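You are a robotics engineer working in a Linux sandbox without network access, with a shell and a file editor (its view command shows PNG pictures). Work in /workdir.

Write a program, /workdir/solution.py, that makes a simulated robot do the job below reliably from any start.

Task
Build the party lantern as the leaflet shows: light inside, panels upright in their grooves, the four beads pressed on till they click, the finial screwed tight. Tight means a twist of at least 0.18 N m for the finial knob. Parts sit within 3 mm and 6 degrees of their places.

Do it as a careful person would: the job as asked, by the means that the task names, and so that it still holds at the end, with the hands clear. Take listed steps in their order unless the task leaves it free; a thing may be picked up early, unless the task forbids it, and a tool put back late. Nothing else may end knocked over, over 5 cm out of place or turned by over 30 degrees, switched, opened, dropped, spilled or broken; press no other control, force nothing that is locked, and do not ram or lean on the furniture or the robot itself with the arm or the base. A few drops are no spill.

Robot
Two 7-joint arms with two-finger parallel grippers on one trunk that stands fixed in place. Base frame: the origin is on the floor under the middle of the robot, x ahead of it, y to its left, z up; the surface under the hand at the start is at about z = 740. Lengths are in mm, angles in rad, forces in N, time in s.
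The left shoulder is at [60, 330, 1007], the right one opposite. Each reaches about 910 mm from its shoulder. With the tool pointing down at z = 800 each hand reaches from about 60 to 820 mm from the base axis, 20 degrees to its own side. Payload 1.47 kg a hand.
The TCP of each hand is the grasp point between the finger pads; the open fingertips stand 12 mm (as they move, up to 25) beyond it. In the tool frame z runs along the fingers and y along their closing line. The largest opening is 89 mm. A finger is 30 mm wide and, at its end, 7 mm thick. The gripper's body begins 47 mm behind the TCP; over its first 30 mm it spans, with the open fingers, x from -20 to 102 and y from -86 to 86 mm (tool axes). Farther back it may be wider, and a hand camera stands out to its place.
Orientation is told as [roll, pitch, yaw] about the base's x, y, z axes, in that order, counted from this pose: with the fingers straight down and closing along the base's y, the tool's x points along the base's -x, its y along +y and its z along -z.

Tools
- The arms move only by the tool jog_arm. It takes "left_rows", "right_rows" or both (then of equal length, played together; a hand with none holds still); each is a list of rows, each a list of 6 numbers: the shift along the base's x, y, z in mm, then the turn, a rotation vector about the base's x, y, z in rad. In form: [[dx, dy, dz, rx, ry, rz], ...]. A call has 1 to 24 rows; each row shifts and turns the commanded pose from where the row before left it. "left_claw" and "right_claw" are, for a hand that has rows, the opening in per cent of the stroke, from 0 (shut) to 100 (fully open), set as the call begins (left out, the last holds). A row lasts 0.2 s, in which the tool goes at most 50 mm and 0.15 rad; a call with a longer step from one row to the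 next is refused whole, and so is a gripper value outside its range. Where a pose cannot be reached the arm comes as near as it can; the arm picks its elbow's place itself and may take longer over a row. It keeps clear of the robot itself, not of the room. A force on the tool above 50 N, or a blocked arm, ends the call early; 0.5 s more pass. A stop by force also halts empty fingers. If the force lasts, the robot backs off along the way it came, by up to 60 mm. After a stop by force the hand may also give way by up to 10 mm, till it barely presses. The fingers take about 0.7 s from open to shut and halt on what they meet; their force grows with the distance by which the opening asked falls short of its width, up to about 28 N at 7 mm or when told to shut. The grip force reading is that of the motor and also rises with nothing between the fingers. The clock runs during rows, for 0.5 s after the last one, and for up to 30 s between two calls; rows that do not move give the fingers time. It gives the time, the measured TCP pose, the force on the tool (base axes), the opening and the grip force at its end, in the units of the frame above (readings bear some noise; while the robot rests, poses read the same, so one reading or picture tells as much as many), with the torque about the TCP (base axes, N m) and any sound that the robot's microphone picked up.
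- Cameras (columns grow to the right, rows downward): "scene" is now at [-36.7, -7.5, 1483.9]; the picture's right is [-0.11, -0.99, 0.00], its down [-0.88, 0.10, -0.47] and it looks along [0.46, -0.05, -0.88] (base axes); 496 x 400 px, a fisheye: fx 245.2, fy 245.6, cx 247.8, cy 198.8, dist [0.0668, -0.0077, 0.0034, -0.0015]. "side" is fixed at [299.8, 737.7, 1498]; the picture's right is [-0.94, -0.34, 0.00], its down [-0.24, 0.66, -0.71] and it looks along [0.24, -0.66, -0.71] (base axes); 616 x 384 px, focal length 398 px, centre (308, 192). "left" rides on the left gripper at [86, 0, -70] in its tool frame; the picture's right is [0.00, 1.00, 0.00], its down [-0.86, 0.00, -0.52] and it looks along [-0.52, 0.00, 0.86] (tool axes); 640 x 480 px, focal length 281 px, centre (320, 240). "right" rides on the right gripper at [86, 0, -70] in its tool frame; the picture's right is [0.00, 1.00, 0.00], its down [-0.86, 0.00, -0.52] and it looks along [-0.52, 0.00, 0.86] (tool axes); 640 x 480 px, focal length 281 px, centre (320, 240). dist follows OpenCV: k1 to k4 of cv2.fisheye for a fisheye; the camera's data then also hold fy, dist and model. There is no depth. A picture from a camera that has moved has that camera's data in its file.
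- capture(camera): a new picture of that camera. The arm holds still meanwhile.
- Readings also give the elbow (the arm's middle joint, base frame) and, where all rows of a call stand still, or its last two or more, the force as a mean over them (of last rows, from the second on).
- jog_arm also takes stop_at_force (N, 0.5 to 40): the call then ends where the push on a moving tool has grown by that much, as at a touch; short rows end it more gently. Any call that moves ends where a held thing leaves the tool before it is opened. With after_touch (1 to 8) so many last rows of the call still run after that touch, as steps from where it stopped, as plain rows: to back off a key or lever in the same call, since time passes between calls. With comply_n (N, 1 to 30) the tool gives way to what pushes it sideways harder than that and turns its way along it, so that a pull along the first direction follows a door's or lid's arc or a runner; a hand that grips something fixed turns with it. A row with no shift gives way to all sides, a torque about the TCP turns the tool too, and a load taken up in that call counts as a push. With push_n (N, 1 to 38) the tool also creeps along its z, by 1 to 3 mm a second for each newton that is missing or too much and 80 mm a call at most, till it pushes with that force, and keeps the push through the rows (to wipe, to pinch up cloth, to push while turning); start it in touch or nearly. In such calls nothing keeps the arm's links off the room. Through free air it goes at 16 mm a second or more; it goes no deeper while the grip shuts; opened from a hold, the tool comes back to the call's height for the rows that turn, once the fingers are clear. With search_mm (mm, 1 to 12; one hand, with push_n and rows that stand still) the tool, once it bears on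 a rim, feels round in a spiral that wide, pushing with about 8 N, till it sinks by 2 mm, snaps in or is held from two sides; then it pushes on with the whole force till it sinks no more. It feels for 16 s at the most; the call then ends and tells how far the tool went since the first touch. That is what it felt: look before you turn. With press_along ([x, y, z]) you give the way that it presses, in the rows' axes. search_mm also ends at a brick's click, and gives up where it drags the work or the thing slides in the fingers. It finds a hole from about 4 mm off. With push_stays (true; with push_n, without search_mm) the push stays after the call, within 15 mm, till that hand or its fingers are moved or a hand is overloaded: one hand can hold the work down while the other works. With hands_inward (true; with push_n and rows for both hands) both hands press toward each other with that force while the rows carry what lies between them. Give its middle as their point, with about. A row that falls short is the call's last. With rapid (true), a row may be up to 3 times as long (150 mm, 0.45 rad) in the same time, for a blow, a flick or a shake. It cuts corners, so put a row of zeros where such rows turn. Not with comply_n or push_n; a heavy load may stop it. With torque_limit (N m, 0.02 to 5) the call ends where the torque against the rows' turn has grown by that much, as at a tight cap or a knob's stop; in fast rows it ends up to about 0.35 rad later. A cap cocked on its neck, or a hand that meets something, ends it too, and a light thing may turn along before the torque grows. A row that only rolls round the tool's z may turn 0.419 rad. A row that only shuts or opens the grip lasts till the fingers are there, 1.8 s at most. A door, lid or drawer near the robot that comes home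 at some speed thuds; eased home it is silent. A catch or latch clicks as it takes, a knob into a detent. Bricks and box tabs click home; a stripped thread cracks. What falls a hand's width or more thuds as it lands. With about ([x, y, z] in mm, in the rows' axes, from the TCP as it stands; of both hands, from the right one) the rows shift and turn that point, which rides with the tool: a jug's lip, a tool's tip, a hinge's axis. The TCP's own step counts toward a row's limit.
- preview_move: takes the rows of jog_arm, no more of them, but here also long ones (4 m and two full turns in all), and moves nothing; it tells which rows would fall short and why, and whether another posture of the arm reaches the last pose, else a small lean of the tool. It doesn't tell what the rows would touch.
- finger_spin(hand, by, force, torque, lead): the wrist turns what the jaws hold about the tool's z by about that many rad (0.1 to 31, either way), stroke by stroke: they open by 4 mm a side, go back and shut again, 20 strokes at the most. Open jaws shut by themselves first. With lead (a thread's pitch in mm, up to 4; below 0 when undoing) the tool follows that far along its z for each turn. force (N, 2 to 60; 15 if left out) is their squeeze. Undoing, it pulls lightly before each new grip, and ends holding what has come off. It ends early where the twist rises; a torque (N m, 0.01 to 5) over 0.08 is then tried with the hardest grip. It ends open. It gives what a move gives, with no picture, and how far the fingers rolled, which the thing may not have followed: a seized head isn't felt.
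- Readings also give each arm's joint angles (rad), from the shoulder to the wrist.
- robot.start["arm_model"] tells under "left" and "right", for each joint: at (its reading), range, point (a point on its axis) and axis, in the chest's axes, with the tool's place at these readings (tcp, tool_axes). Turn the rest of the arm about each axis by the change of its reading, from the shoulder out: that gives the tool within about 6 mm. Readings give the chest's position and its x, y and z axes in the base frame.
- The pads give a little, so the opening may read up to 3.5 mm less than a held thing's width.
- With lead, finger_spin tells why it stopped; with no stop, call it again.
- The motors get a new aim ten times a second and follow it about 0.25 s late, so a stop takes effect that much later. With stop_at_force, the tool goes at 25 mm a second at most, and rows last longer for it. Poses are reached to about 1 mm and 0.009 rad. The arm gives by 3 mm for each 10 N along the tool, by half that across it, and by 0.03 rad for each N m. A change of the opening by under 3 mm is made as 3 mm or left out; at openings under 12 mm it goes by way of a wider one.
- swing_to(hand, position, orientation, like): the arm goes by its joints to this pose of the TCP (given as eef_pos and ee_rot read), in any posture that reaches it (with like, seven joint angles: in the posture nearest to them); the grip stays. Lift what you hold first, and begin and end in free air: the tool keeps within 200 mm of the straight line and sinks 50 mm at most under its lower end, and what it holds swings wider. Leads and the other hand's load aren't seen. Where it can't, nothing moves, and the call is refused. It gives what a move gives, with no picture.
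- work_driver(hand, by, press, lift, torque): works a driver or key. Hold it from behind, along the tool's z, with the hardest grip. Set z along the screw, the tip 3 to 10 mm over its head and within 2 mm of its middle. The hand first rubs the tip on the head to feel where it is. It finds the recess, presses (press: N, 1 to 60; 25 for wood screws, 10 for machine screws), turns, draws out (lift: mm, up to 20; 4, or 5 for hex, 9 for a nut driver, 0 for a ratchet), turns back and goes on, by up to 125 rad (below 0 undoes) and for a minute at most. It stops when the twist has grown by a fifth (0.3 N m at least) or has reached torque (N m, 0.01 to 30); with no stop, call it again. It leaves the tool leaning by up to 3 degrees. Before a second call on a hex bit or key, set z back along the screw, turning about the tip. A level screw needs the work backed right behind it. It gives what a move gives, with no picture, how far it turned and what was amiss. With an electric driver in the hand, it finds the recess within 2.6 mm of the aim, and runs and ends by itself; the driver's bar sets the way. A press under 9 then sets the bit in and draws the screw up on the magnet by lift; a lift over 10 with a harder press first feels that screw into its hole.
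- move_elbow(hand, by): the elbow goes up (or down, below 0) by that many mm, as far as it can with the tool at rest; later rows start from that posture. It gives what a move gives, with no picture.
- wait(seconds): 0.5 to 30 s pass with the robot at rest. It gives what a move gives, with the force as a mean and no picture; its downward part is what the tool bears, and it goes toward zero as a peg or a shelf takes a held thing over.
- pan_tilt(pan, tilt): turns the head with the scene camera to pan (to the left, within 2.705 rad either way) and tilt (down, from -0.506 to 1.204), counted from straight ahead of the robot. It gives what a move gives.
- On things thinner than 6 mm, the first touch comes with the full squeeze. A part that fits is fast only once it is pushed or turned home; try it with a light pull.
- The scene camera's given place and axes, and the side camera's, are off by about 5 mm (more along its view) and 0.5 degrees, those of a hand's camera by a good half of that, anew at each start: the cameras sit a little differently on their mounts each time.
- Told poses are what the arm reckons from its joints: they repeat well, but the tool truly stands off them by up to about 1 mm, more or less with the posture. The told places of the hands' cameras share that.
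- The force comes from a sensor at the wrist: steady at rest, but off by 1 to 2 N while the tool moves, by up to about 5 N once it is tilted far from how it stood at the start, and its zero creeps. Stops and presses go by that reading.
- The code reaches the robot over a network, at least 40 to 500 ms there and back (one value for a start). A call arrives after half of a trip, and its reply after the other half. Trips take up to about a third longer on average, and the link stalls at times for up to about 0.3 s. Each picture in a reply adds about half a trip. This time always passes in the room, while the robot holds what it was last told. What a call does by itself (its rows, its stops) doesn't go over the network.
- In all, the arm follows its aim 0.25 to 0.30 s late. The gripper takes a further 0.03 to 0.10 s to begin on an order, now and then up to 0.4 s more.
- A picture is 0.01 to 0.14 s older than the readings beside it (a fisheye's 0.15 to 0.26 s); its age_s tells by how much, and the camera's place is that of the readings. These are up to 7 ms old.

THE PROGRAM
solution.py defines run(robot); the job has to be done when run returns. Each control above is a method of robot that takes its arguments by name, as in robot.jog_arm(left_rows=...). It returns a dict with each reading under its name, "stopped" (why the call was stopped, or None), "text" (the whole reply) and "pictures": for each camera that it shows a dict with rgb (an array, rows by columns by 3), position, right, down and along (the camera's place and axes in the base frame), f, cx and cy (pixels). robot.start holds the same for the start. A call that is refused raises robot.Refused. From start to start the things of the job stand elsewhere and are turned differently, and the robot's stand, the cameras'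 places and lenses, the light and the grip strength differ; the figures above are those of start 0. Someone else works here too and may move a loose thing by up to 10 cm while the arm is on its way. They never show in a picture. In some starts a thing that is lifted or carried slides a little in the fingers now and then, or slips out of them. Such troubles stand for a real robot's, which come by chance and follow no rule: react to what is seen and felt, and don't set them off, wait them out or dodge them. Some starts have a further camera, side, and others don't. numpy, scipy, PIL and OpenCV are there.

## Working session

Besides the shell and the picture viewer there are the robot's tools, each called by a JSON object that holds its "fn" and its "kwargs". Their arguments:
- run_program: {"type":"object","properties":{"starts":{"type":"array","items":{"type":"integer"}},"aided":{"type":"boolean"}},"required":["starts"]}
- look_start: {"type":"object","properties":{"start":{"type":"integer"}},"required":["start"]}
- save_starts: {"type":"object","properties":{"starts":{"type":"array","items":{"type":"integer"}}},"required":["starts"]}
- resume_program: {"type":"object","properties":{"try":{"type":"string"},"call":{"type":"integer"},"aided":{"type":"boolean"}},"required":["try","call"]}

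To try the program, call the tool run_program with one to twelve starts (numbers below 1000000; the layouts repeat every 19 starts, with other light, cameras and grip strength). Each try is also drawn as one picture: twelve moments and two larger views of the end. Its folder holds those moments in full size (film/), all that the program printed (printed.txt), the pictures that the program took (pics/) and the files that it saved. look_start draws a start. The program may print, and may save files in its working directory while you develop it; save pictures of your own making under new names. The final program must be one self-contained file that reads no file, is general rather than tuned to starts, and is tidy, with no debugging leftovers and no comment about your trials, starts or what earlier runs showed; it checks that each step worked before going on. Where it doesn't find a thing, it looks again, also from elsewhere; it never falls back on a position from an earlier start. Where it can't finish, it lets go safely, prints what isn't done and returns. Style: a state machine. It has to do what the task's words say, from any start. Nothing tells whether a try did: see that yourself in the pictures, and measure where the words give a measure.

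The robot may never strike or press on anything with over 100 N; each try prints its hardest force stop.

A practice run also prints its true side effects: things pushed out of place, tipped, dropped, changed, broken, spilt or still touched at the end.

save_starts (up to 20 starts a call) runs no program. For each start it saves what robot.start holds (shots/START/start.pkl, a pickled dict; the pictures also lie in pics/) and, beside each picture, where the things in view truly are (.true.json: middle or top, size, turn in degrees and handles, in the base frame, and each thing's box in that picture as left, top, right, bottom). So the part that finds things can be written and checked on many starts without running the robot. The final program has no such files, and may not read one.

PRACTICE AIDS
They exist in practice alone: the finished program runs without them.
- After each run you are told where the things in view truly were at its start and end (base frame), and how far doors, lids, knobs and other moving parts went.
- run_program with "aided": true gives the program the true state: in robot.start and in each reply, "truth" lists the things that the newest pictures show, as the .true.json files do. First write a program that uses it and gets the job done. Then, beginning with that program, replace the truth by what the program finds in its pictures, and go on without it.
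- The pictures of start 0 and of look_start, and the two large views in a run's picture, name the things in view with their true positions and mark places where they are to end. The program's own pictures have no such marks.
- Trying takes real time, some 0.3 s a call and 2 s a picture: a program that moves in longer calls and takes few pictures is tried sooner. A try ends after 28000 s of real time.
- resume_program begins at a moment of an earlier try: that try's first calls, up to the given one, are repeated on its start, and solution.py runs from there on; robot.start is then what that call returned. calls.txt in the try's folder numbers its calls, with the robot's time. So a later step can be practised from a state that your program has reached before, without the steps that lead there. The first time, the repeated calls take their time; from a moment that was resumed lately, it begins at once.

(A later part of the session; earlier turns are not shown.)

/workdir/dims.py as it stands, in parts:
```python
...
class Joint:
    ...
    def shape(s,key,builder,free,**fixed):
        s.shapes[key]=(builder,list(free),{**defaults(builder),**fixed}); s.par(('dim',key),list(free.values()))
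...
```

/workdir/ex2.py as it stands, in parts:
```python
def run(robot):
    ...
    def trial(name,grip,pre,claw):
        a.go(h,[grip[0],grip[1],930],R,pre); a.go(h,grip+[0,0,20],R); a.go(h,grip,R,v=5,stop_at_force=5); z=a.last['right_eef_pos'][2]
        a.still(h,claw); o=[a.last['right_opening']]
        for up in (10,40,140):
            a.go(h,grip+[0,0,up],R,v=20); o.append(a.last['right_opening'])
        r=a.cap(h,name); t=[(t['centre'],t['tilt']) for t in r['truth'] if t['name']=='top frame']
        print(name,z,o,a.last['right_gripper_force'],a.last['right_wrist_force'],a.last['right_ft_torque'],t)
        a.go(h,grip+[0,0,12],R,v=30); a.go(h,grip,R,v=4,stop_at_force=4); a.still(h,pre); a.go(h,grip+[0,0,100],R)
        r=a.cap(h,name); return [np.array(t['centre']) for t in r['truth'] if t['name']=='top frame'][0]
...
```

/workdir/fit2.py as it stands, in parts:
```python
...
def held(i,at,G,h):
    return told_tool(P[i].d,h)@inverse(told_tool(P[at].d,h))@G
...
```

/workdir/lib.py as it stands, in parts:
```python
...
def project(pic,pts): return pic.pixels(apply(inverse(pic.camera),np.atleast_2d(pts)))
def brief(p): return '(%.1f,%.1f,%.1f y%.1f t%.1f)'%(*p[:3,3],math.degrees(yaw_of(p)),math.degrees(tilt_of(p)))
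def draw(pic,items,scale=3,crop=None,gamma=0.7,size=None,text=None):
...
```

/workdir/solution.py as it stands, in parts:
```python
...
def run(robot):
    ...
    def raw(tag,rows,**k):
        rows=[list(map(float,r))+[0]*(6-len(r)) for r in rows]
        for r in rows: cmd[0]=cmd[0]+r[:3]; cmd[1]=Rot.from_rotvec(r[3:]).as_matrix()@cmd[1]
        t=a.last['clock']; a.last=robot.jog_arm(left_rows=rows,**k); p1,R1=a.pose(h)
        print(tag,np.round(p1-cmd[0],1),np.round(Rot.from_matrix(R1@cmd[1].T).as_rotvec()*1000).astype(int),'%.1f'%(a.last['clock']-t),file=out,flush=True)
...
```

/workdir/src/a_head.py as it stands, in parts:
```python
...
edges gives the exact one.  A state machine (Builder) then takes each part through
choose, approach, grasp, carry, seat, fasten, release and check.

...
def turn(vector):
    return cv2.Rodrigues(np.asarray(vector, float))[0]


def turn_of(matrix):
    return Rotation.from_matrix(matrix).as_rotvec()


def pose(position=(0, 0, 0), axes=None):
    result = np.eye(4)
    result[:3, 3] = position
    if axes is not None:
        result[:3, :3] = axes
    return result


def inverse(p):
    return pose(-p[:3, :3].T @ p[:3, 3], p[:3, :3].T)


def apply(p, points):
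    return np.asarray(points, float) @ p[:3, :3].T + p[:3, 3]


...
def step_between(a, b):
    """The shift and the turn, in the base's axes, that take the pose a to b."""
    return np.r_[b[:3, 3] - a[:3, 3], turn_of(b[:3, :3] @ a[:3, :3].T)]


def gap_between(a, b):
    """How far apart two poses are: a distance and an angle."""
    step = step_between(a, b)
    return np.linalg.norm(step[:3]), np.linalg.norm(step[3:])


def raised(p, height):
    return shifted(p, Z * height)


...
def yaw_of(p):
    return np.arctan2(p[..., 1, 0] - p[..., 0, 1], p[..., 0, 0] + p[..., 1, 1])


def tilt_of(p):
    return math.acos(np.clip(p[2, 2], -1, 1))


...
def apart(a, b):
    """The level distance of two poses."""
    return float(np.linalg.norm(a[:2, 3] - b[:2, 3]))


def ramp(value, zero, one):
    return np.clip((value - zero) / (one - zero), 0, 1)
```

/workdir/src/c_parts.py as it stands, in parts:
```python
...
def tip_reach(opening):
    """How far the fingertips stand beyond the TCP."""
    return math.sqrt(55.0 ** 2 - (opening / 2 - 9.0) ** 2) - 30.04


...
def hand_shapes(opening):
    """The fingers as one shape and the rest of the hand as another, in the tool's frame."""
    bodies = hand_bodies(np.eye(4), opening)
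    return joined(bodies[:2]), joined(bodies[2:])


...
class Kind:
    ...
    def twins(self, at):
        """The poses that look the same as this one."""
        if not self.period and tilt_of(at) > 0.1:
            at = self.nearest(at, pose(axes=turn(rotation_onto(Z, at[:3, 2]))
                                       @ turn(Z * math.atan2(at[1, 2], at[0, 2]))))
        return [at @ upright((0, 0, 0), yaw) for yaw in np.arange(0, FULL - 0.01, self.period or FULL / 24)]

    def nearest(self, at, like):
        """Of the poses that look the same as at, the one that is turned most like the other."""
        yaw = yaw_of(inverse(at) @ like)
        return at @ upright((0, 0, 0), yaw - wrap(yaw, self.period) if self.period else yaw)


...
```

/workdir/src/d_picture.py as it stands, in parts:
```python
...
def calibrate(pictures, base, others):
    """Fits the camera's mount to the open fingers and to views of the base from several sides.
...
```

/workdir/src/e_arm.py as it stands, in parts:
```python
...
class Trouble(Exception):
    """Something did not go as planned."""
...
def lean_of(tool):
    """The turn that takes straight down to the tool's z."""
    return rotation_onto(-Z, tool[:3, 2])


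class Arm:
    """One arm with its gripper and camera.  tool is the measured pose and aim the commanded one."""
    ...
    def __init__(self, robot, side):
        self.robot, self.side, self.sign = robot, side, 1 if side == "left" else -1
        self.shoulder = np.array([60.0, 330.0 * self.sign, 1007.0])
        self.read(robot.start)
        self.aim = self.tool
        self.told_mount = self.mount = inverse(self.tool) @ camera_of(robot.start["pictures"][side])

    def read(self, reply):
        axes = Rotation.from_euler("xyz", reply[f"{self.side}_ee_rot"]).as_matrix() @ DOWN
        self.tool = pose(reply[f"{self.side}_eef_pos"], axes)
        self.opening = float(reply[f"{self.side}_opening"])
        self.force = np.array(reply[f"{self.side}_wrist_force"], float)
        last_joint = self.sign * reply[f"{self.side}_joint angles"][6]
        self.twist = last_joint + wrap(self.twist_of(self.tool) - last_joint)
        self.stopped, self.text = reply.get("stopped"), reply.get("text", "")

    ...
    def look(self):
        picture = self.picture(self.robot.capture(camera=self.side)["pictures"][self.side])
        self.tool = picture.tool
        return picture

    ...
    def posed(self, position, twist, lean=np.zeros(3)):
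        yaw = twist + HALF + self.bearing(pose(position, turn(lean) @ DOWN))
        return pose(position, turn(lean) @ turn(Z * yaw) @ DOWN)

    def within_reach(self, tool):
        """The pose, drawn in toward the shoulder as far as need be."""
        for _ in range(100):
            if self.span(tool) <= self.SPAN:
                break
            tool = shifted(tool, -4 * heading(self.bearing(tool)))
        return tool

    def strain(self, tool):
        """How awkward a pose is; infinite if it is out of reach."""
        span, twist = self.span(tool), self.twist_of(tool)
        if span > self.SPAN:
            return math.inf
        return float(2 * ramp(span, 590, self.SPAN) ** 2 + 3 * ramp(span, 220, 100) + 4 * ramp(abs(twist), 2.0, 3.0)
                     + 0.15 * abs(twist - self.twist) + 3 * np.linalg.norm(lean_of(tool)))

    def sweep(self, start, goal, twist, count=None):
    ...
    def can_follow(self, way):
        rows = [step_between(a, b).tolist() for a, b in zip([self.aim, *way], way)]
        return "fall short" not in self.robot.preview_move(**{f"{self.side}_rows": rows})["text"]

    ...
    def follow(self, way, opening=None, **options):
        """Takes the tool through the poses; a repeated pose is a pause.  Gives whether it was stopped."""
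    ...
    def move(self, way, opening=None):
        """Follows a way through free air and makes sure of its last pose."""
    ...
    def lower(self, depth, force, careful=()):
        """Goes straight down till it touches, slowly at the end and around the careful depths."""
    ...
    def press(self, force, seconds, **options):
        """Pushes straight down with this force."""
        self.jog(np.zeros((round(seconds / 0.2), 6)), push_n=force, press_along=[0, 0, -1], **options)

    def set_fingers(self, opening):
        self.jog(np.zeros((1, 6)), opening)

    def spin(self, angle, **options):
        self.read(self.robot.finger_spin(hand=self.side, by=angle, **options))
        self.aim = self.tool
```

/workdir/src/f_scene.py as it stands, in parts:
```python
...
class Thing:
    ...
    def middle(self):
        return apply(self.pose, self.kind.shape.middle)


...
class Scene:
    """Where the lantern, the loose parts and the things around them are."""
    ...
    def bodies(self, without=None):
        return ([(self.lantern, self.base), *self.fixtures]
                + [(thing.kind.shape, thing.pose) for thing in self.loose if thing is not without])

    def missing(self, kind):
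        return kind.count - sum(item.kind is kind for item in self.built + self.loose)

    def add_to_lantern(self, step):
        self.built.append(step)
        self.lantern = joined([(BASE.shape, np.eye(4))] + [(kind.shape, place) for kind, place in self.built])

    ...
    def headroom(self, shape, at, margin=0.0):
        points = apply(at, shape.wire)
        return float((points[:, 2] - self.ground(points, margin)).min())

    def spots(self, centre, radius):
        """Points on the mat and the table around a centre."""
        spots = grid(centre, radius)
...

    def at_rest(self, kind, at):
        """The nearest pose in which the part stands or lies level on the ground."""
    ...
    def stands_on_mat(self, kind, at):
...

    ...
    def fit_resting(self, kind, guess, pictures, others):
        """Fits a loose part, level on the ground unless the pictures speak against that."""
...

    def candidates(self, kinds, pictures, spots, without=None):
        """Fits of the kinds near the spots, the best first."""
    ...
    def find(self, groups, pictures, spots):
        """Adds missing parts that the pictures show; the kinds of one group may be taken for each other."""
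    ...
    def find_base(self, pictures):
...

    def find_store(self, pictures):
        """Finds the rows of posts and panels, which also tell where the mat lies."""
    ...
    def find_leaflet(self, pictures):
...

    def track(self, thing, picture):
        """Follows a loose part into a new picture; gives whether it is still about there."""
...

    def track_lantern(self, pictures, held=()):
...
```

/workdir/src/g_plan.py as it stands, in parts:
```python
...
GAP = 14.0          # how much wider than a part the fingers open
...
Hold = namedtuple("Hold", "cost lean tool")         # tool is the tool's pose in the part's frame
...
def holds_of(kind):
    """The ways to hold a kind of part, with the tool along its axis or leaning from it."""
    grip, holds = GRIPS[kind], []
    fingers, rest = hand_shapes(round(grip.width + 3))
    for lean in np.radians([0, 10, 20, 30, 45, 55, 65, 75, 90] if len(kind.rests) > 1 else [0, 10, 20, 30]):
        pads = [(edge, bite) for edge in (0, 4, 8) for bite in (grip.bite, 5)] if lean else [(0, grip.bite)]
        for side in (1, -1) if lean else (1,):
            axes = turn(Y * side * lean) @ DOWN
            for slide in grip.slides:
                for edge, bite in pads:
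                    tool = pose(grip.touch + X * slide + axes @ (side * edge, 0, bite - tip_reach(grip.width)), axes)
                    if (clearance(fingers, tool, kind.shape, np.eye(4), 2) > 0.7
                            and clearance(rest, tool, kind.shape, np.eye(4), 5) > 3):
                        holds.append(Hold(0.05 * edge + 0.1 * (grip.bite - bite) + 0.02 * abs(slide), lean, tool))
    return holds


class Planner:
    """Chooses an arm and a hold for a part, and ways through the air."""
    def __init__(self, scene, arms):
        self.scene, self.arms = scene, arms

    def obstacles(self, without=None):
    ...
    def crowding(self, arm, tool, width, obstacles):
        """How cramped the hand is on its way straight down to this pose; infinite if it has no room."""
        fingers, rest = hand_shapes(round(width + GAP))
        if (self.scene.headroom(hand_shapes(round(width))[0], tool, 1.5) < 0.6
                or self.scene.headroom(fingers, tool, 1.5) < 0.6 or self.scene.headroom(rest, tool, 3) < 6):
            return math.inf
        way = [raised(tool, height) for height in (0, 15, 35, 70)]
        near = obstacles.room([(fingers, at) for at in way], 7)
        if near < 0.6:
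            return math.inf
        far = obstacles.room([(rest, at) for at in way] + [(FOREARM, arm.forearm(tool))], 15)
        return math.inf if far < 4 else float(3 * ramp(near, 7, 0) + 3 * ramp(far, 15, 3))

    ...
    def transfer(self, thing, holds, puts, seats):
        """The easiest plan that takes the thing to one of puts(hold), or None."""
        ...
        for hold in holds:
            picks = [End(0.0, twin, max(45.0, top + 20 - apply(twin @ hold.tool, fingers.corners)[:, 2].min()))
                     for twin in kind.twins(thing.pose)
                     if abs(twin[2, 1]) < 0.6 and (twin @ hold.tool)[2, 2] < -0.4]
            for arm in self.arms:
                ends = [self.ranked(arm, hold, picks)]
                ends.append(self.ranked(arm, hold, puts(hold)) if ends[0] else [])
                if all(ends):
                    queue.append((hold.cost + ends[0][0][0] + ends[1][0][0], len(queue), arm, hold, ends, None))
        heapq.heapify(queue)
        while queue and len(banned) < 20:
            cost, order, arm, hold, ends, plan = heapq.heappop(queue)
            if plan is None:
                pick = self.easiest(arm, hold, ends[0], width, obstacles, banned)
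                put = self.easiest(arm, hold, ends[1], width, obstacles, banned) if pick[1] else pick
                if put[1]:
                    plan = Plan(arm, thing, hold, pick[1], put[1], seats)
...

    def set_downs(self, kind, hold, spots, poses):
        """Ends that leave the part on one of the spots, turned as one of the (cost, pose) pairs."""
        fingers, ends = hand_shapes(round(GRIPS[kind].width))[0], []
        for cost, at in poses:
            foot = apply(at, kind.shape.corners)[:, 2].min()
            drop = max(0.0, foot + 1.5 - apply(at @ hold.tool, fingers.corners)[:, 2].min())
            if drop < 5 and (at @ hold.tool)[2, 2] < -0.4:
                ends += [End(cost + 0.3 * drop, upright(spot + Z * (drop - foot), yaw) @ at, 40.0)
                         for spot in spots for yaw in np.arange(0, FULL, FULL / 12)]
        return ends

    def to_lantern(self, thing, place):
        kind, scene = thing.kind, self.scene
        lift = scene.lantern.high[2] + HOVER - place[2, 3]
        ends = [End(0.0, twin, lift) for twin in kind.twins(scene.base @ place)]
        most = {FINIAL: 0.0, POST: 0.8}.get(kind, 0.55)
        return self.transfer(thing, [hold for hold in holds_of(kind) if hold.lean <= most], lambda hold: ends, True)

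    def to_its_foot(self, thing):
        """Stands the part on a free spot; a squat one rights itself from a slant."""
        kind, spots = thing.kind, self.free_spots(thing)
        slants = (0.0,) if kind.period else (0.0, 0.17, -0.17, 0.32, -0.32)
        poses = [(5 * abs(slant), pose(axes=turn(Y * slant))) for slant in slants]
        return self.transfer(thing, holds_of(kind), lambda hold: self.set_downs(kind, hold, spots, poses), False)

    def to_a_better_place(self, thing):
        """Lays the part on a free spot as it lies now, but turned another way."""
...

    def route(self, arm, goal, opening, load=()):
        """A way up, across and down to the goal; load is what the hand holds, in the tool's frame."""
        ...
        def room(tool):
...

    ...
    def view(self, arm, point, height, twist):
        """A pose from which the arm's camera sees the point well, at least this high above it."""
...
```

```bash
cd /workdir && cat > t1.py <<'E'
from lib import *
for kind in (BEAD,FINIAL,LIGHT,POST,PANEL,FRAME,LARGE_ROOF,SMALL_ROOF):
    hs=holds_of(kind); print(kind.name,len(hs),Counter(round(math.degrees(h.lean)) for h in hs))
for kind in (BEAD,FINIAL):
  F,R=hand_shapes(round(GRIPS[kind].width))
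  for h in holds_of(kind):
    if h.lean<0.7 or h.tool[0,2]>0: continue
    rest=kind.rests[1][0]; out=[]
    for tw in kind.twins(rest):
        if abs(tw[2,1])<.1 and (tw@h.tool)[2,2]<-.4: out.append((round(apply(tw@h.tool,F.corners)[:,2].min(),1),round(apply(tw@h.tool,R.corners)[:,2].min(),1)))
    st=[]
    for sl in (0,.17,.32):
        at=pose(axes=turn(-Y*sl)); foot=apply(at,kind.shape.corners)[:,2].min()
        st.append(round(float(apply(at@h.tool,F.corners)[:,2].min()-foot),1))
    print(kind.name,round(math.degrees(h.lean)),round(h.cost,2),[tuple(map(float,o)) for o in out],st)
E
python3 t1.py
```

```text
bead 97 Counter({10: 12, 20: 12, 30: 12, 45: 12, 55: 12, 65: 12, 75: 12, 90: 12, 0: 1})
finial 97 Counter({10: 12, 20: 12, 30: 12, 45: 12, 55: 12, 65: 12, 75: 12, 90: 12, 0: 1})
light 97 Counter({10: 12, 20: 12, 30: 12, 45: 12, 55: 12, 65: 12, 75: 12, 90: 12, 0: 1})
post 97 Counter({10: 12, 20: 12, 30: 12, 45: 12, 55: 12, 65: 12, 75: 12, 90: 12, 0: 1})
panel 111 Counter({10: 36, 20: 36, 30: 36, 0: 3})
top frame 37 Counter({10: 12, 20: 12, 30: 12, 0: 1})
large roof 35 Counter({10: 12, 20: 12, 30: 10, 0: 1})
small roof 29 Counter({10: 12, 20: 10, 30: 6, 0: 1})
bead 45 0.0 [(-5.8, -0.2)] [-5.3, -2.8, -0.6]
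bead 45 0.2 [(-4.3, 1.2)] [-3.8, -1.2, 1.2]
bead 45 0.2 [(-8.6, -3.0)] [-2.4, -0.5, 1.2]
bead 45 0.4 [(-7.2, -1.6)] [-1.0, 1.1, 3.0]
bead 45 0.4 [(-11.4, -5.9)] [0.4, 1.8, 3.0]
bead 45 0.6 [(-10.0, -4.5)] [1.8, 3.5, 4.8]
bead 55 0.0 [(-4.7, 21.9)] [-6.3, -3.9, -2.0]
bead 55 0.2 [(-3.0, 23.5)] [-5.1, -2.5, -0.4]
bead 55 0.2 [(-6.9, 19.6)] [-3.0, -1.1, 0.4]
bead 55 0.4 [(-5.3, 21.2)] [-1.8, 0.3, 2.0]
bead 55 0.4 [(-9.2, 17.3)] [0.3, 1.8, 2.8]
bead 55 0.6 [(-7.6, 18.9)] [1.4, 3.2, 4.4]
bead 65 0.0 [(-3.1, 35.8)] [-6.8, -4.9, -3.1]
bead 65 0.2 [(-1.3, 37.6)] [-6.0, -3.8, -1.7]
bead 65 0.2 [(-4.8, 34.1)] [-3.2, -1.6, -0.2]
bead 65 0.4 [(-3.0, 35.9)] [-2.3, -0.5, 1.2]
bead 65 0.4 [(-6.5, 32.4)] [0.5, 1.7, 2.7]
bead 65 0.6 [(-4.7, 34.2)] [1.3, 2.8, 4.1]
bead 75 0.0 [(-1.3, 40.6)] [-6.8, -5.4, -4.0]
bead 75 0.2 [(0.7, 42.5)] [-6.3, -4.6, -2.9]
bead 75 0.2 [(-2.3, 39.6)] [-3.0, -1.8, -0.7]
bead 75 0.4 [(-0.4, 41.5)] [-2.5, -0.9, 0.4]
bead 75 0.4 [(-3.3, 38.5)] [0.9, 1.8, 2.6]
bead 75 0.6 [(-1.4, 40.5)] [1.4, 2.7, 3.7]
bead 90 0.0 [(1.6, 46.0)] [-7.5, -5.5, -4.5]
bead 90 0.2 [(3.6, 48.0)] [-7.5, -5.1, -3.9]
bead 90 0.2 [(1.6, 46.0)] [-3.5, -1.5, -0.7]
bead 90 0.4 [(3.6, 48.0)] [-3.5, -1.2, -0.1]
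bead 90 0.4 [(1.6, 46.0)] [0.5, 2.4, 3.1]
bead 90 0.6 [(3.6, 48.0)] [0.5, 2.8, 3.7]
finial 45 0.0 [(-2.2, 3.2)] [-5.1, -2.5, -0.1]
finial 45 0.25 [(-0.4, 5.0)] [-3.3, -0.4, 2.1]
finial 45 0.2 [(-5.0, 0.4)] [-2.3, -0.2, 1.7]
finial 45 0.45 [(-3.3, 2.2)] [-0.5, 1.9, 3.9]
finial 45 0.4 [(-7.9, -2.4)] [0.6, 2.1, 3.5]
finial 45 0.65 [(-6.1, -0.7)] [2.3, 4.2, 5.7]
finial 55 0.0 [(-1.2, 25.3)] [-6.0, -3.5, -1.5]
finial 55 0.25 [(0.9, 27.3)] [-4.6, -1.8, 0.5]
finial 55 0.2 [(-3.5, 23.0)] [-2.8, -0.7, 0.9]
finial 55 0.45 [(-1.4, 25.0)] [-1.3, 1.1, 2.9]
finial 55 0.4 [(-5.7, 20.7)] [0.5, 2.2, 3.3]
finial 55 0.65 [(-3.7, 22.7)] [1.9, 3.9, 5.3]
finial 65 0.0 [(0.3, 39.2)] [-6.5, -4.5, -2.5]
finial 65 0.25 [(2.6, 41.5)] [-5.4, -3.0, -0.8]
finial 65 0.2 [(-1.4, 37.5)] [-2.9, -1.2, 0.4]
finial 65 0.45 [(0.9, 39.8)] [-1.8, 0.3, 2.1]
finial 65 0.4 [(-3.1, 35.8)] [0.7, 2.1, 3.3]
finial 65 0.65 [(-0.8, 38.1)] [1.8, 3.5, 5.0]
finial 75 0.0 [(2.2, 44.0)] [-6.5, -4.9, -3.4]
finial 75 0.25 [(4.6, 46.4)] [-5.8, -3.8, -2.0]
finial 75 0.2 [(1.1, 43.0)] [-2.6, -1.3, -0.1]
finial 75 0.45 [(3.5, 45.4)] [-2.0, -0.2, 1.3]
finial 75 0.4 [(0.1, 42.0)] [1.3, 2.4, 3.3]
finial 75 0.65 [(2.5, 44.4)] [1.9, 3.4, 4.7]
finial 90 0.0 [(5.0, 49.4)] [-7.0, -4.8, -3.8]
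finial 90 0.25 [(7.5, 51.9)] [-7.0, -4.4, -3.0]
finial 90 0.2 [(5.0, 49.4)] [-3.0, -0.9, 0.0]
finial 90 0.45 [(7.5, 51.9)] [-3.0, -0.4, 0.8]
finial 90 0.4 [(5.0, 49.4)] [1.0, 3.1, 3.8]
finial 90 0.65 [(7.5, 51.9)] [1.0, 3.5, 4.6]
```

```bash
cd /workdir && python3 - <<'E'
p='src/g_plan.py'; s=open(p).read()
s=s.replace('''    for lean in np.radians([0, 10, 20, 30, 45, 55, 65, 75, 90] if len(kind.rests) > 1 else [0, 10, 20, 30]):
        pads = [(edge, bite) for edge in (0, 4, 8) for bite in (grip.bite, 5)] if lean else [(0, grip.bite)]
''','''    for lean in np.radians([0, 10, 20, 30] + [45, 60, 70, 80, 90] * (len(kind.rests) > 1)):
        pads = [(edge, bite) for edge in (0, 4, 8) for bite in (grip.bite, 5)]
        if not lean:
            pads = [(edge, grip.bite) for edge in ((0,) if kind.period else (0, -8, 8))]
''')
s=s.replace("holds.append(Hold(0.05 * edge +","holds.append(Hold(0.05 * abs(edge) +")
s=s.replace('''        most = {FINIAL: 0.0, POST: 0.8}.get(kind, 0.55)
        return self.transfer(thing, [hold for hold in holds_of(kind) if hold.lean <= most], lambda hold: ends, True)
''','''        holds = [hold for hold in holds_of(kind) if hold.lean < (0.8 if kind is POST else 0.55)]
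        return self.transfer(thing, holds[:1] if kind is FINIAL else holds, lambda hold: ends, True)
''')
s=s.replace('''"""The ways to hold a kind of part, with the tool along its axis or leaning from it."""''','''"""The ways to hold a kind of part; the first has the tool on the part's axis."""''')
s=s.replace("(0.0, 0.17, -0.17, 0.32, -0.32)","(0.0, 0.17, -0.17, 0.32, -0.32, 0.47, -0.47)")
s=s.replace('''        self.scene, self.arms = scene, arms
''','''        self.scene, self.arms, self.working = scene, arms, None
''')
s=s.replace('''                    queue.append((hold.cost + ends[0][0][0] + ends[1][0][0], len(queue), arm, hold, ends, None))''','''                    own = hold._replace(cost=hold.cost + 0.5 * (arm is not self.working))
                    queue.append((own.cost + ends[0][0][0] + ends[1][0][0], len(queue), arm, own, ends, None))''')
open(p,'w').write(s)
p='src/e_arm.py'; s=open(p).read()
s=s.replace('''        return float(2 * ramp(span, 590, self.SPAN) ** 2 + 3 * ramp(span, 220, 100) + 4 * ramp(abs(twist), 2.0, 3.0)
                     + 0.15 * abs(twist - self.twist) + 3 * np.linalg.norm(lean_of(tool)))
''','''        return float(2 * ramp(span, 590, self.SPAN) ** 2 + 2 * ramp(span, 220, 100) + 4 * ramp(abs(twist), 2.0, 3.0)
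                     + 0.15 * abs(twist - self.twist) + 3 * np.linalg.norm(lean_of(tool))
                     + 8 * ramp(-self.sign * tool[1, 3], 80, 480))
''')
s=s.replace('''        self.aim = self.tool
        self.told_mount''','''        self.aim = self.tool
        self.parking = self.posed(np.array([300.0, 500.0 * self.sign, 1090.0]), 1.0 * self.sign)
        self.told_mount''')
open(p,'w').write(s)
E
cat > src/h_build.py <<'E'


# ------------------------------------------------------------------ the state machine

class Builder:
    """Each state is a method that does its share of the work and gives the next state."""

    TRIES = 9           # for each part
    TWIST = 0.25        # N m, for the finial

    def __init__(self, robot):
        self.robot, self.scene = robot, Scene()
        self.arms = [Arm(robot, "left"), Arm(robot, "right")]
        self.planner = Planner(self.scene, self.arms)
        self.state, self.todo = "survey", list(STEPS)
        self.tries = self.troubles = 0
        self.thing = self.plan = self.held = None       # held: the part's pose in the tool's frame
        self.lost_at = None

    def run(self):
        while self.state:
            mark(self)  #dev
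            try:
                self.state = getattr(self, self.state)()
            except (Trouble, self.robot.Refused) as trouble:
                print(f"{self.state}: {trouble}")
                self.troubles += 1
                self.state = None if self.state == "finish" else "recover"
        left = Counter(step.kind.name for step in self.todo)
        print("Not done: " + ", ".join(f"{name} ({count})" for name, count in left.items()) if left
              else "The lantern is built.")

    # ---- helpers

    @property
    def arm(self):
        return self.planner.working

    @property
    def step(self):
        return self.todo[0]

    @property
    def width(self):
        return GRIPS[self.thing.kind].width

    def travel(self, arm, goal, opening=None):
        """Takes an arm to the goal, after the other one has made room."""
        for other in self.arms:
            if other is not arm and apart(other.tool, other.parking) > 20:
                self.planner.working = other
                other.move(self.planner.route(other, other.parking, other.opening))
        self.planner.working = arm
        load = [] if self.held is None else [(self.thing.kind.shape, self.held)]
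        arm.move(self.planner.route(arm, goal, max(arm.opening, opening or 0), load), opening)

    def look_at(self, point, height, twist=None, arm=None):
        if arm is None:
            arm = min(self.arms, key=lambda a: np.linalg.norm(point - a.shoulder) - 150 * (a is self.arm))
        if twist is None:
            twist = float(np.clip(arm.twist, -2, 2))
        self.travel(arm, self.planner.view(arm, point, height, twist), STROKE)
        return arm.look()

    def seek(self, pictures, centre, radius):
        self.scene.find(([LARGE_ROOF], [FRAME], [SMALL_ROOF], [LIGHT], [POST], [FINIAL, BEAD]), pictures,
                        self.scene.spots(centre, radius))

    def lose(self, thing):
        self.lost_at = thing.middle
        self.scene.loose.remove(thing)
        return "choose"

    def holding(self):
        return abs(self.arm.opening - self.width) < min(5.0, 0.6 * self.width)

    def see_held(self, picture):
        """Measures how the part sits in the fingers, in which it may have slid."""
        shape, tool = self.thing.kind.shape, picture.tool
        if not self.holding():
            raise Trouble(f"the {self.thing.kind.name} has left the fingers")
        others = self.scene.bodies()
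        best = Fit(shape, tool @ self.held, [picture], [1.0, 0.4, 0.8, 0.008, 0.025, 0.008], others, tool[:3, :3],
                   (5, 3, 2))
        note("held", inverse(tool) @ best.pose, turn_of((inverse(tool) @ best.pose @ self.plan.hold.tool)[:3, :3]), best.support, best.count)  #dev
        if best.support < 0.6:
            touch = tool @ pose(Z * (tip_reach(self.width) - 8))
            for slide in (0, 6, 12):
                for swing in (0, -0.2, 0.2):
                    guess = raised(touch, -slide) @ pose(axes=turn(Y * swing)) @ inverse(touch) @ tool @ self.held
                    fit = Fit(shape, guess, [picture], [4, 0.6, 4, 0.02, 0.15, 0.02], others, tool[:3, :3])
                    if fit.support > best.support + 0.05:
                        best = fit
            note("slid", inverse(tool) @ best.pose, turn_of((inverse(tool) @ best.pose @ self.plan.hold.tool)[:3, :3]), best.support, best.count)  #dev
        if best.support > 0.35:
            self.held = inverse(tool) @ best.pose
        return best.support > 0.35

    def goal(self):
        """The pose in which the held part is to be left."""
        part = self.arm.tool @ self.held
        if self.plan.seats:
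            return self.thing.kind.nearest(self.scene.base @ self.step.place, part)
        return self.plan.put.part

    def short_by(self):
        """How far the held part is above its place."""
        return (self.arm.tool @ self.held)[2, 3] - self.goal()[2, 3]

    # ---- states: finding

    def survey(self):
        """Finds the base, measures the cameras on it, and looks over the kit."""
        scene = self.scene
        if not scene.find_base([arm.picture(self.robot.start["pictures"][arm.side]) for arm in self.arms]):
            raise Trouble("the base is not in view")
        pictures = []
        for arm in self.arms:
            views = [self.look_at(scene.base[:3, 3], 195, -arm.sign * twist * np.sign(arm.sign * -arm.twist), arm)
                     for twist in (1.9, 0.3, -1.4)]
            rough = Fit(BASE.shape, scene.base, views, [8, 8, 1, 0.001, 0.001, 0.1], reaches=(16, 12, 8))
            base, support = calibrate(views, rough.pose, [])
            note("calibrated", arm.side, base, support, step_between(arm.told_mount, views[0].mount) * [1, 1, 1, 1e3, 1e3, 1e3])  #dev
            if support < 0.5:
                raise Trouble("the camera could not be measured on the base")
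            scene.base, arm.mount = base, views[0].mount
            for across in (200, 380):
                views.append(self.look_at(base[:3, 3] + (-60, across * arm.sign, 0), 215, None, arm))
            pictures += views
        if not scene.find_store(pictures):
            raise Trouble("the posts and panels were not found")
        scene.find_leaflet(pictures)
        self.seek(pictures, apply(scene.mat, (*MAT_MIDDLE, 0)), 520)
        return "choose"

    def search(self):
        """Looks where a part was last seen, and then all over the mat and around it."""
        scene, kind = self.scene, self.step.kind
        points = [apply(scene.mat, (*(MAT_MIDDLE + (x, y)), 0)) for x in (-130, 110) for y in range(-380, 381, 190)]
        at = self.arm.tool[:3, 3] if self.lost_at is None else self.lost_at
        point = np.r_[at[:2], MAT]
        while True:
            pictures = [self.look_at(point, 170)]
            self.seek(pictures, point, 260)
            if not any(thing.kind is kind for thing in scene.loose):
                pictures.append(self.look_at(point, 150, self.arm.twist - math.copysign(1.7, self.arm.twist), self.arm))
                self.seek(pictures, point, 260)
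            if any(thing.kind is kind for thing in scene.loose):
                self.lost_at = None
                return "choose"
            if not points:
                raise Trouble(f"the {kind.name} was not found")
            points.sort(key=lambda p: -np.linalg.norm(p - point))
            point = points.pop()

    def inspect(self):
        """Looks closely, from two sides, at a part that lies or leans."""
        scene, thing = self.scene, self.thing
        point = np.r_[thing.middle[:2], MAT]
        pictures = [self.look_at(point, 90)]
        pictures.append(self.look_at(point, 90, self.arm.twist - math.copysign(1.6, self.arm.twist), self.arm))
        fits = [(thing.kind, scene.fit_resting(thing.kind, thing.pose, pictures, scene.bodies(thing)))]
        if fits[0][1].support < 0.7:
            kinds = [kind for kind in (FINIAL, BEAD) if scene.missing(kind) and thing.kind in (FINIAL, BEAD)]
            fits += scene.candidates({thing.kind, *kinds}, pictures, scene.spots(point, 24), thing)
        kind, fit = max(fits, key=lambda item: item[1].support)
        note("inspected", kind.name, fit.pose, fit.support, fit.count, "headroom", scene.headroom(kind.shape, fit.pose))  #dev
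        if fit.support < scene.SEEN:
            return self.lose(thing)
        thing.kind, thing.pose, thing.sure = kind, fit.pose, True
        return "choose"

    def choose(self):
        """Picks a part for the next step, and plans how to move it."""
        if not self.todo or self.tries >= self.TRIES:
            return "finish"
        planner, place = self.planner, self.step.place
        things = [thing for thing in self.scene.loose if thing.kind is self.step.kind]
        if not things:
            return "search"
        target = self.scene.base @ place
        things.sort(key=lambda t: (t is not self.thing, tilt_of(t.pose) > 0.5, abs(t.pose[0, 3] - target[0, 3])))
        for self.thing in things:
            if not self.thing.sure:
                return "inspect"
            self.plan = (planner.to_lantern(self.thing, place) or planner.to_its_foot(self.thing)
                         or planner.to_a_better_place(self.thing))
            if self.plan:
                return "approach"
        raise Trouble(f"there is no way to take the {self.step.kind.name}")

    # ---- states: taking

    def approach(self):
        """Goes above the part, and makes sure that it still is where it was."""
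        plan, thing = self.plan, self.thing
        self.travel(plan.arm, raised(plan.pick.part, plan.pick.lift) @ plan.hold.tool, self.width + GAP)
        if not self.scene.track(thing, self.arm.look()):
            self.tries += 1
            return self.lose(thing)
        distance, angle = gap_between(thing.kind.nearest(thing.pose, plan.pick.part), plan.pick.part)
        if distance > 4 or angle > 0.15:
            self.tries += 1
            thing.sure = self.scene.stands_on_mat(thing.kind, thing.pose)
            return "choose"
        return "grasp"

    def grasp(self):
        arm, plan, thing = self.arm, self.plan, self.thing
        self.tries += 1
        part = thing.kind.nearest(thing.pose, plan.pick.part)
        hover = raised(part, plan.pick.lift) @ plan.hold.tool
        arm.move([raised(hover, -10)])
        if arm.lower(plan.pick.lift - 10, 6):
            short = arm.tool[2, 3] - (hover[2, 3] - plan.pick.lift)
            if short > 2.5:
                raise Trouble(f"the fingers met something beside the {thing.kind.name}")
            arm.follow([raised(arm.tool, 1.5)])
        if not self.scene.track(thing, arm.look()) or apart(thing.pose, part) > 3.5:
            raise Trouble(f"the {thing.kind.name} is not between the fingers")
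        arm.set_fingers(0)
        if not self.holding():
            raise Trouble(f"the fingers closed to {arm.opening:.0f} mm on the {thing.kind.name}")
        self.held = inverse(plan.hold.tool)
        self.held[[0, 2], 3] = (inverse(arm.tool) @ thing.kind.nearest(thing.pose, part))[[0, 2], 3]
        self.scene.loose.remove(thing)
        arm.follow([raised(arm.aim, 12), raised(arm.aim, 30)], stop_at_force=20)
        arm.move([hover])
        return "carry"

    def carry(self):
        arm, put = self.arm, self.plan.put
        self.see_held(arm.look())
        self.travel(arm, arm.within_reach(raised(put.part, put.lift) @ inverse(self.held)))
        return "line_up" if self.plan.seats else "set_down"

    def set_down(self):
        """Leaves the part on a free spot, to be taken again with a better hold."""
        arm, put = self.arm, self.plan.put
        self.see_held(arm.look())
        arm.move([raised(put.part, put.lift - 10) @ inverse(self.held)])
        if arm.lower(put.lift - 10, 4):
            arm.follow([raised(arm.tool, 1.0)])
        self.let_go()
        self.thing.pose = self.scene.at_rest(self.thing.kind, self.thing.pose)
        return "choose"

    # ---- states: placing

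    def line_up(self):
        """Brings the held part exactly over its place, as the hand's camera sees both."""
        arm, lift = self.arm, self.plan.put.lift
        for _ in range(4):
            picture = arm.look()
            self.see_held(picture)
            self.scene.track_lantern([picture], [(self.thing.kind.shape, arm.tool @ self.held)])
            wanted = raised(self.goal(), lift)
            error = step_between(arm.tool @ self.held, wanted)
            note("error", error * [1, 1, 1, 1e3, 1e3, 1e3])  #dev
            if np.abs(error[:2]).max() < 0.6 and np.abs(error[3:]).max() < 0.012:
                break
            arm.move([wanted @ inverse(self.held)])
        return "seat"

    def seat(self):
        """Lowers the part till it is home, feeling for the way in where it meets a rim."""
        arm, kind = self.arm, self.thing.kind
        depth = self.short_by()
        arm.lower(depth + 2, 6, [depth - rim for rim in RIMS[kind]])
        note("lowered", self.short_by(), arm.force)  #dev
        for _ in range(3):
            if self.short_by() < HOME[kind]:
                break
            arm.press(10, 0.4, search_mm=3)
            note("searched", self.short_by(), arm.force)  #dev
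            if self.short_by() > 10:
                depth = self.short_by()
                arm.lower(depth + 2, 6, [depth - rim for rim in RIMS[kind]])
                note("lowered", self.short_by(), arm.force)  #dev
        self.see_held(arm.look())
        note("seated", self.short_by())  #dev
        if self.short_by() > HOME[kind]:
            raise Trouble(f"the {kind.name} stops {self.short_by():.0f} mm short of its place")
        return {BEAD: "click", FINIAL: "screw"}.get(kind, "release")

    def click(self):
        """Presses the bead on, harder each time, till it clicks."""
        for force in (15, 26, 38):
            self.arm.press(force, 1.6)
            note("pressed", force, self.short_by(), self.arm.force)  #dev
            if "click" in self.arm.text:
                break
        self.see_held(self.arm.look())
        note("seated", self.short_by())  #dev
        return "release"

    def screw(self):
        for _ in range(2):
            self.arm.spin(20, force=20, torque=self.TWIST, lead=2.0)
            note("spun", self.short_by(), self.arm.force)  #dev
            if "twist" in self.arm.text:
                break
        return "release"

    def let_go(self):
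        arm, thing = self.arm, self.thing
        thing.pose, thing.sure, self.held = arm.tool @ self.held, False, None
        self.scene.loose.append(thing)
        if arm.force[2] > 3:
            arm.follow([raised(arm.aim, 0.3 * arm.force[2] - 0.3)])
        arm.set_fingers(self.width + GAP)
        arm.move([raised(arm.aim, 15), arm.within_reach(raised(arm.aim, 55))])

    def release(self):
        self.let_go()
        return "check"

    def check(self):
        """Looks whether the part has stayed in its place."""
        scene, thing, picture = self.scene, self.thing, self.arm.look()
        scene.track_lantern([picture])
        place = thing.kind.nearest(scene.base @ self.step.place, thing.pose)
        fit = Fit(thing.kind.shape, place, [picture], [0.7, 0.7, 3, 0.01, 0.01, 0.02], scene.bodies(thing))
        note("checked", inverse(place) @ fit.pose, fit.support, fit.count)  #dev
        scene.loose.remove(thing)
        scene.add_to_lantern(self.todo.pop(0))
        self.tries, self.thing = 0, None
        return "choose"

    # ---- states: trouble and the end

    def recover(self):
        arm = self.arm
        if arm is None or self.troubles > 6:
            return "finish"
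        if self.held is not None and self.holding():
            arm.move([raised(arm.aim, self.plan.put.lift - self.short_by())])
            self.tries += 1
            return "line_up" if self.tries < self.TRIES else "finish"
        if self.held is not None:
            self.lost_at, self.held = (arm.tool @ self.held)[:3, 3], None
        elif self.thing in self.scene.loose:
            self.thing.sure = False
            arm.set_fingers(self.width + GAP)
        arm.move([arm.within_reach(raised(arm.aim, 70))])
        return "choose"

    def finish(self):
        """Takes the hands away from the work."""
        if self.held is not None:
            self.let_go()
        if self.arm:
            self.travel(self.arm, self.arm.parking)
        return None


RIMS = {LIGHT: (5.6,), POST: (134, 8), PANEL: (126, 102), FRAME: (24,), BEAD: (12, 6), LARGE_ROOF: (7.5,),
        SMALL_ROOF: (34, 20, 14), FINIAL: (8,)}
HOME = {LIGHT: 2.5, POST: 2.5, PANEL: 2.5, FRAME: 2.5, BEAD: 9, LARGE_ROOF: 2.5, SMALL_ROOF: 2.5, FINIAL: 10}


def run(robot):
    Builder(robot).run()
E
cat > src/z_dev.py <<'E'


# ---- development only
import pickle as _pk, time as _tm, io as _io, os as _os, base64 as _b64, traceback as _tb
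_LOG = open('log.txt', 'w', buffering=1)
_KINDS = {k.name: k for k in (BASE, LIGHT, POST, PANEL, FRAME, BEAD, LARGE_ROOF, SMALL_ROOF, FINIAL, STORE, LEAFLET)}
_SHAPES = {'s:' + n: k.shape for n, k in _KINDS.items()}
_SHAPES.update({'h:' + k.name: s for k, s in HOLDERS.items()})
def _fmt(a):
    if isinstance(a, np.ndarray) and a.shape == (4, 4):
        ax = a[:3, :3] @ DOWN if a[2, 2] < -0.3 else a[:3, :3]
        return '(%.1f,%.1f,%.1f y%.1f t%.1f)' % (*a[:3, 3], math.degrees(yaw_of(ax)), math.degrees(tilt_of(ax)))
    if isinstance(a, np.ndarray): return '[' + ' '.join('%.3g' % v if abs(v) < 1 else '%.1f' % v for v in a.round(3)) + ']'
    if isinstance(a, (float, np.floating)): return '%.2f' % a
    return str(a)
def note(*a): print('    ', *map(_fmt, a), file=_LOG)
class _P(_pk.Pickler):
    def persistent_id(s, o):
        if isinstance(o, Kind): return 'k:' + o.name
        if isinstance(o, _Robot): return 'robot'
        if isinstance(o, Shape):
            for n, x in _SHAPES.items():
                if x is o: return n
            return 'lantern'
        if isinstance(o, Picture): return 'none'
        if isinstance(o, (Thing, Scene, Planner, Arm, Builder)): return None
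class _U(_pk.Unpickler):
    def find_class(s, m, n): return globals()[n] if n in globals() and isinstance(globals()[n], type) and not m.startswith(('numpy', 'coll', 'built')) else super().find_class(m, n)
    def persistent_load(s, i): return _KINDS[i[2:]] if i[:2] == 'k:' else s.robot if i == 'robot' else _SHAPES.get(i)
import sys as _sys, types as _ty
if __name__ not in _sys.modules or not hasattr(_sys.modules[__name__], 'Builder'):
    _m = _sys.modules.get(__name__) or _sys.modules.setdefault(__name__, _ty.ModuleType(__name__))
    for _n, _v in list(globals().items()):
        if isinstance(_v, type) and _v.__module__ == __name__: setattr(_m, _n, _v)
_STATES = {}
def mark(b):
    r = b.robot
    print('==', b.state, 'call', r.n, 'clock %.0f' % r.clock, 'real %.0f' % (_tm.time() - r.t0), 'cpu %.0f' % _tm.process_time(), b.todo[0].kind.name if b.todo else '', len(b.todo), 'tries', b.tries, file=_LOG)
    f = _io.BytesIO(); _P(f).dump(b); _STATES[(r.n, b.state)] = f.getvalue(); _pk.dump(_STATES, open('states.pkl', 'wb'))
    if STOP(b): raise SystemExit
class _Robot:
    def __init__(s, r, n=0): s.r, s.start, s.Refused, s.n, s.clock, s.t0, s.keys, s.seen = r, r.start, r.Refused, n, 0, _tm.time(), set(r.start), {}
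    def __getattr__(s, name):
        def call(**k):
            s.n += 1
            args = {a: (_fmt(np.sum(v, 0)) + 'x%d' % len(v) if a.endswith('rows') else _fmt(v)) for a, v in k.items()}
            line = '%d %s %s' % (s.n, name, ' '.join('%s=%s' % kv for kv in args.items()))
            try: r = getattr(s.r, name)(**k)
            except Exception as e:
                print(line, 'REFUSED', e, file=_LOG); raise
            h = 'left' if 'left_rows' in k or k.get('hand') == 'left' else 'right'
            if name == 'preview_move': line += ' -> ' + r['text'][:300].replace('\n', ' ')
            elif h + '_eef_pos' in r:
                s.clock = r['clock']
                line += ' -> t%.1f %s %s F%s T%s o%.1f j7 %.2f' % (s.clock, _fmt(np.array(r[h + '_eef_pos'])), _fmt(np.array(r[h + '_ee_rot'])), _fmt(np.array(r[h + '_wrist_force'])), _fmt(np.array(r[h + '_ft_torque'])), r[h + '_opening'], r[h + '_joint angles'][6])
                if r.get('stopped'): line += ' STOP ' + r['stopped'][:70]
                extra = [l for l in r['text'].split('\n') if l.strip() and not l.startswith(('clock', 'left_', 'right_', 'chest', 'head pan', 'stopped'))]
                if extra: line += ' TEXT ' + ' / '.join(extra)[:500]
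                new = {a: r[a] for a in r if a not in s.keys and a not in ('stopped', 'truth', 'text', 'pictures')}
                if new: line += ' KEYS ' + str(new)[:300]
            print(line, file=_LOG)
            if name == 'capture' and r.get('truth'):
                T = r['truth']; T = T.get('things', T) if isinstance(T, dict) else T
                rows = ['%s %s y%.1f t%.1f' % (t['name'], t.get('centre'), t.get('yaw', 0), t.get('tilt', 0)) for t in T]
                fresh = [x for x in rows if x not in s.seen]; s.seen.update(dict.fromkeys(rows))
                if fresh: print('     TRUTH', ' | '.join(fresh), file=_LOG)
            return r
        return call
def run(robot):
    if RESUME:
        n, data = RESUME
        r = _Robot(robot, n); u = _U(_io.BytesIO(_b64.b64decode(data))); u.robot = r; b = u.load()
        built, b.scene.built, b.scene.lantern = b.scene.built, [], BASE.shape
        for st in built: b.scene.add_to_lantern(st)
        PATCH(b)
    else: b = Builder(_Robot(robot))
    try: b.run()
    except SystemExit: print('stopped for development')
    except Exception:
        _tb.print_exc(file=_LOG); print(_tb.format_exc()[-700:])
E
cat > build.py <<'E'
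"""build.py [final] [--stop EXPR] [--resume RUN CALL [STATE]] [--patch CODE]"""
import glob,sys,argparse,pickle,base64
a=argparse.ArgumentParser(); a.add_argument('final',nargs='?'); a.add_argument('--stop',default='False'); a.add_argument('--resume',nargs='+'); a.add_argument('--patch',default='pass'); a=a.parse_args()
s=''.join(open(f).read() for f in sorted(glob.glob('/workdir/src/[a-y]_*.py')))
if a.final: s=''.join(l for l in s.splitlines(True) if not l.rstrip().endswith('#dev'))
else:
    s+=open('/workdir/src/z_dev.py').read()+f'def STOP(b): return {a.stop}\ndef PATCH(b):\n    {a.patch}\n'
    if a.resume:
        S=pickle.load(open(f'/workdir/runs/{a.resume[0]}/states.pkl','rb')); k=[k for k in S if k[0]==int(a.resume[1]) and (len(a.resume)<3 or k[1]==a.resume[2])][0]; print(k)
        s+=f'RESUME=({k[0]},{base64.b64encode(S[k])!r})\n'
    else: s+='RESUME=None\n'
compile(s,'solution.py','exec'); open('/workdir/solution.py','w').write(s); print(len(s.splitlines()),'lines')
E
python3 build.py && (time python3 t_plan.py 0 10 5 1)
```

```text
1746 lines
0 li r 15/15|po l 15/11|po l 8/8|po l 5/7|po l 6/10|pa l 15/17|pa l 15/12|pa l 10/17|pa l 15/29|to l 8/9|bead:NONE|bead:NONE|bead:NONE|bead:NONE|la l 11/10|sm r(10,10) 14/17|fi r(20,43) 13/11 t3+0*|fi l 17/10
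10 li r 13/14|po l(20,20) 15/11|po l(10,10) 8/8|po l 5/7|po l 6/10|pa l(10,10) 15/17|pa l(20,20) 15/12|pa l 10/17|pa l 15/29|to r 15/17|bead:NONE|bead:NONE|bead:NONE|bead:NONE|la r 10/10|sm r(10,10) 14/14|fi r(30,33) 16/15*|fi r 8/6 t3+0*|fi r 4/3 t3+0*
5 li r 25/14|po l 15/11|po l 8/8|po l 5/7|po l 6/10|pa l 15/17|pa l 15/29|pa l 10/17|pa l 15/29|to r 11/17|be l(10,10) 15/15|be l 13/11|be r 21/13 t2+0|be l 12/11|la r 15/10|sm r 15/15|fi r(20,60) 13/15 t2+0*|fi r 13/9
1 li r 13/14|po l 15/11|po l 8/8|po l 5/7|po l 6/10|pa l 15/17|pa l 15/29|pa l 10/17|pa l 15/29|to r 12/17|bead:NONE|bead:NONE|bead:NONE|bead:NONE|la r 12/11|sm r 14/14|fi r(15,63) 13/14 t2+0*|fi r 15/15
real	0m56.448s
user	0m56.403s
sys	0m0.089s
```

```bash
cd /workdir && wc -l src/*.py && python3 build.py --stop "len(b.todo)<=15"
```

```text
  110 src/a_head.py
  132 src/b_shape.py
  255 src/c_parts.py
  265 src/d_picture.py
  167 src/e_arm.py
  172 src/f_scene.py
  198 src/g_plan.py
  363 src/h_build.py
   80 src/z_dev.py
 1742 total
1746 lines
```

{"fn": "run_program", "kwargs": {"starts": [4], "aided": true}}

```text
start 4: the program ran to its end; ended at 0 s after 0 calls; force stops 0; side effects: none; picture: runs/008_start4/film.png
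truly, at the start (base frame, mm): lantern base middle [487.0, 3.0, 822.0], turned 28.0 degrees; battery light middle [459.0, -374.0, 772.0], turned 82.0 degrees; lantern post middle [375.0, 156.0, 804.0], turned -90.0 degrees; lantern post middle [435.0, 156.0, 804.0], turned -90.0 degrees; lantern post middle [495.0, 156.0, 804.0], turned -90.0 degrees; lantern post middle [555.0, 156.0, 804.0], turned -90.0 degrees; blossom panel middle [373.0, 286.0, 799.0], turned -90.0 degrees; blossom panel middle [433.0, 286.0, 799.0], turned -90.0 degrees; blossom panel middle [493.0, 286.0, 799.0], turned -90.0 degrees; blossom panel middle [553.0, 286.0, 799.0], turned -90.0 degrees; top frame middle [544.0, -184.0, 755.0], turned -90.0 degrees; large roof middle [353.0, -220.0, 804.0], turned 85.0 degrees; small roof middle [568.0, -347.0, 762.0], turned 75.0 degrees; corner bead middle [314.0, 19.0, 759.0], turned 106.0 degrees; corner bead middle [315.0, 111.0, 759.0], turned -26.0 degrees; corner bead middle [318.0, 243.0, 759.0], turned -139.0 degrees
truly, at the end (base frame, mm): lantern base middle [487.0, 3.0, 822.0], turned 28.0 degrees; battery light middle [459.0, -374.0, 772.0], turned 82.0 degrees; lantern post middle [375.0, 156.0, 804.0], turned -90.0 degrees; lantern post middle [435.0, 156.0, 804.0], turned -90.0 degrees; lantern post middle [495.0, 156.0, 804.0], turned -90.0 degrees; lantern post middle [555.0, 156.0, 804.0], turned -90.0 degrees; blossom panel middle [373.0, 286.0, 799.0], turned -90.0 degrees; blossom panel middle [433.0, 286.0, 799.0], turned -90.0 degrees; blossom panel middle [493.0, 286.0, 799.0], turned -90.0 degrees; blossom panel middle [553.0, 286.0, 799.0], turned -90.0 degrees; top frame middle [544.0, -184.0, 755.0], turned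 -90.0 degrees; large roof middle [353.0, -220.0, 804.0], turned 85.0 degrees; small roof middle [568.0, -347.0, 762.0], turned 75.0 degrees; corner bead middle [314.0, 19.0, 759.0], turned 106.0 degrees; corner bead middle [315.0, 111.0, 759.0], turned -26.0 degrees; corner bead middle [318.0, 243.0, 759.0], turned -139.0 degrees
Traceback (most recent call last):
  File "solution.py", line 1739, in run
    try: b.run()
         ~~~~~^^
  File "solution.py", line 1321, in run
    mark(self)  #dev
    ~~~~^^^^^^
  File "solution.py", line 1701, in mark
    f = _io.BytesIO(); _P(f).dump(b); _STATES[(r.n, b.state)] = f.getvalue(); _pk.dump(_STATES, open('states.pkl', 'wb'))
                       ~~~~~~~~~~^^^
_pickle.PicklingError: Can't pickle <class '<run_path>.Builder'>: import of module '<run_path>' failed
```

```bash
cd /workdir && python3 - <<'E'
p='src/z_dev.py'; s=open(p).read()
a=s.index("        if isinstance(o, (Thing, Scene"); b=s.index("_STATES = {}")
s=s[:a]+'''        if isinstance(o, type) and globals().get(o.__name__) is o and o is not Counter: return 'c:' + o.__name__
class _U(_pk.Unpickler):
    def persistent_load(s, i): return globals()[i[2:]] if i[:2] == 'c:' else _KINDS[i[2:]] if i[:2] == 'k:' else s.robot if i == 'robot' else _SHAPES.get(i)
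'''+s[b:]
open(p,'w').write(s)
E
python3 build.py --stop "len(b.todo)<=15"
cat > t_run.py <<'E'
"""dry run up to the first call"""
import runpy,pickle,os
os.makedirs('/tmp/dry',exist_ok=True); os.chdir('/tmp/dry')
m=runpy.run_path('/workdir/solution.py')
class R:
    class Refused(Exception): pass
    start=pickle.load(open('/workdir/shots/4/start.pkl','rb'))
    def __getattr__(s,n):
        def f(**k): print('CALL',n,str(k)[:200]); raise SystemExit
        return f
m['run'](R()); print(open('log.txt').read())
E
python3 t_run.py
```

```text
1740 lines
CALL jog_arm {'right_rows': [[0.0, 0.0, 30.950000000000045, 0.0, 0.0, 0.0], [0.0, 0.0, 30.950000000000045, 0.0, 0.0, 0.0], [0.0, 0.0, 0.0, 0.0, 0.0, 0.0], [-4.007894736842104, -10.515789473684208, 0.0, 0.000109414
stopped for development
== survey call 0 clock 0 real 0 cpu 1 light 17 tries 0
```

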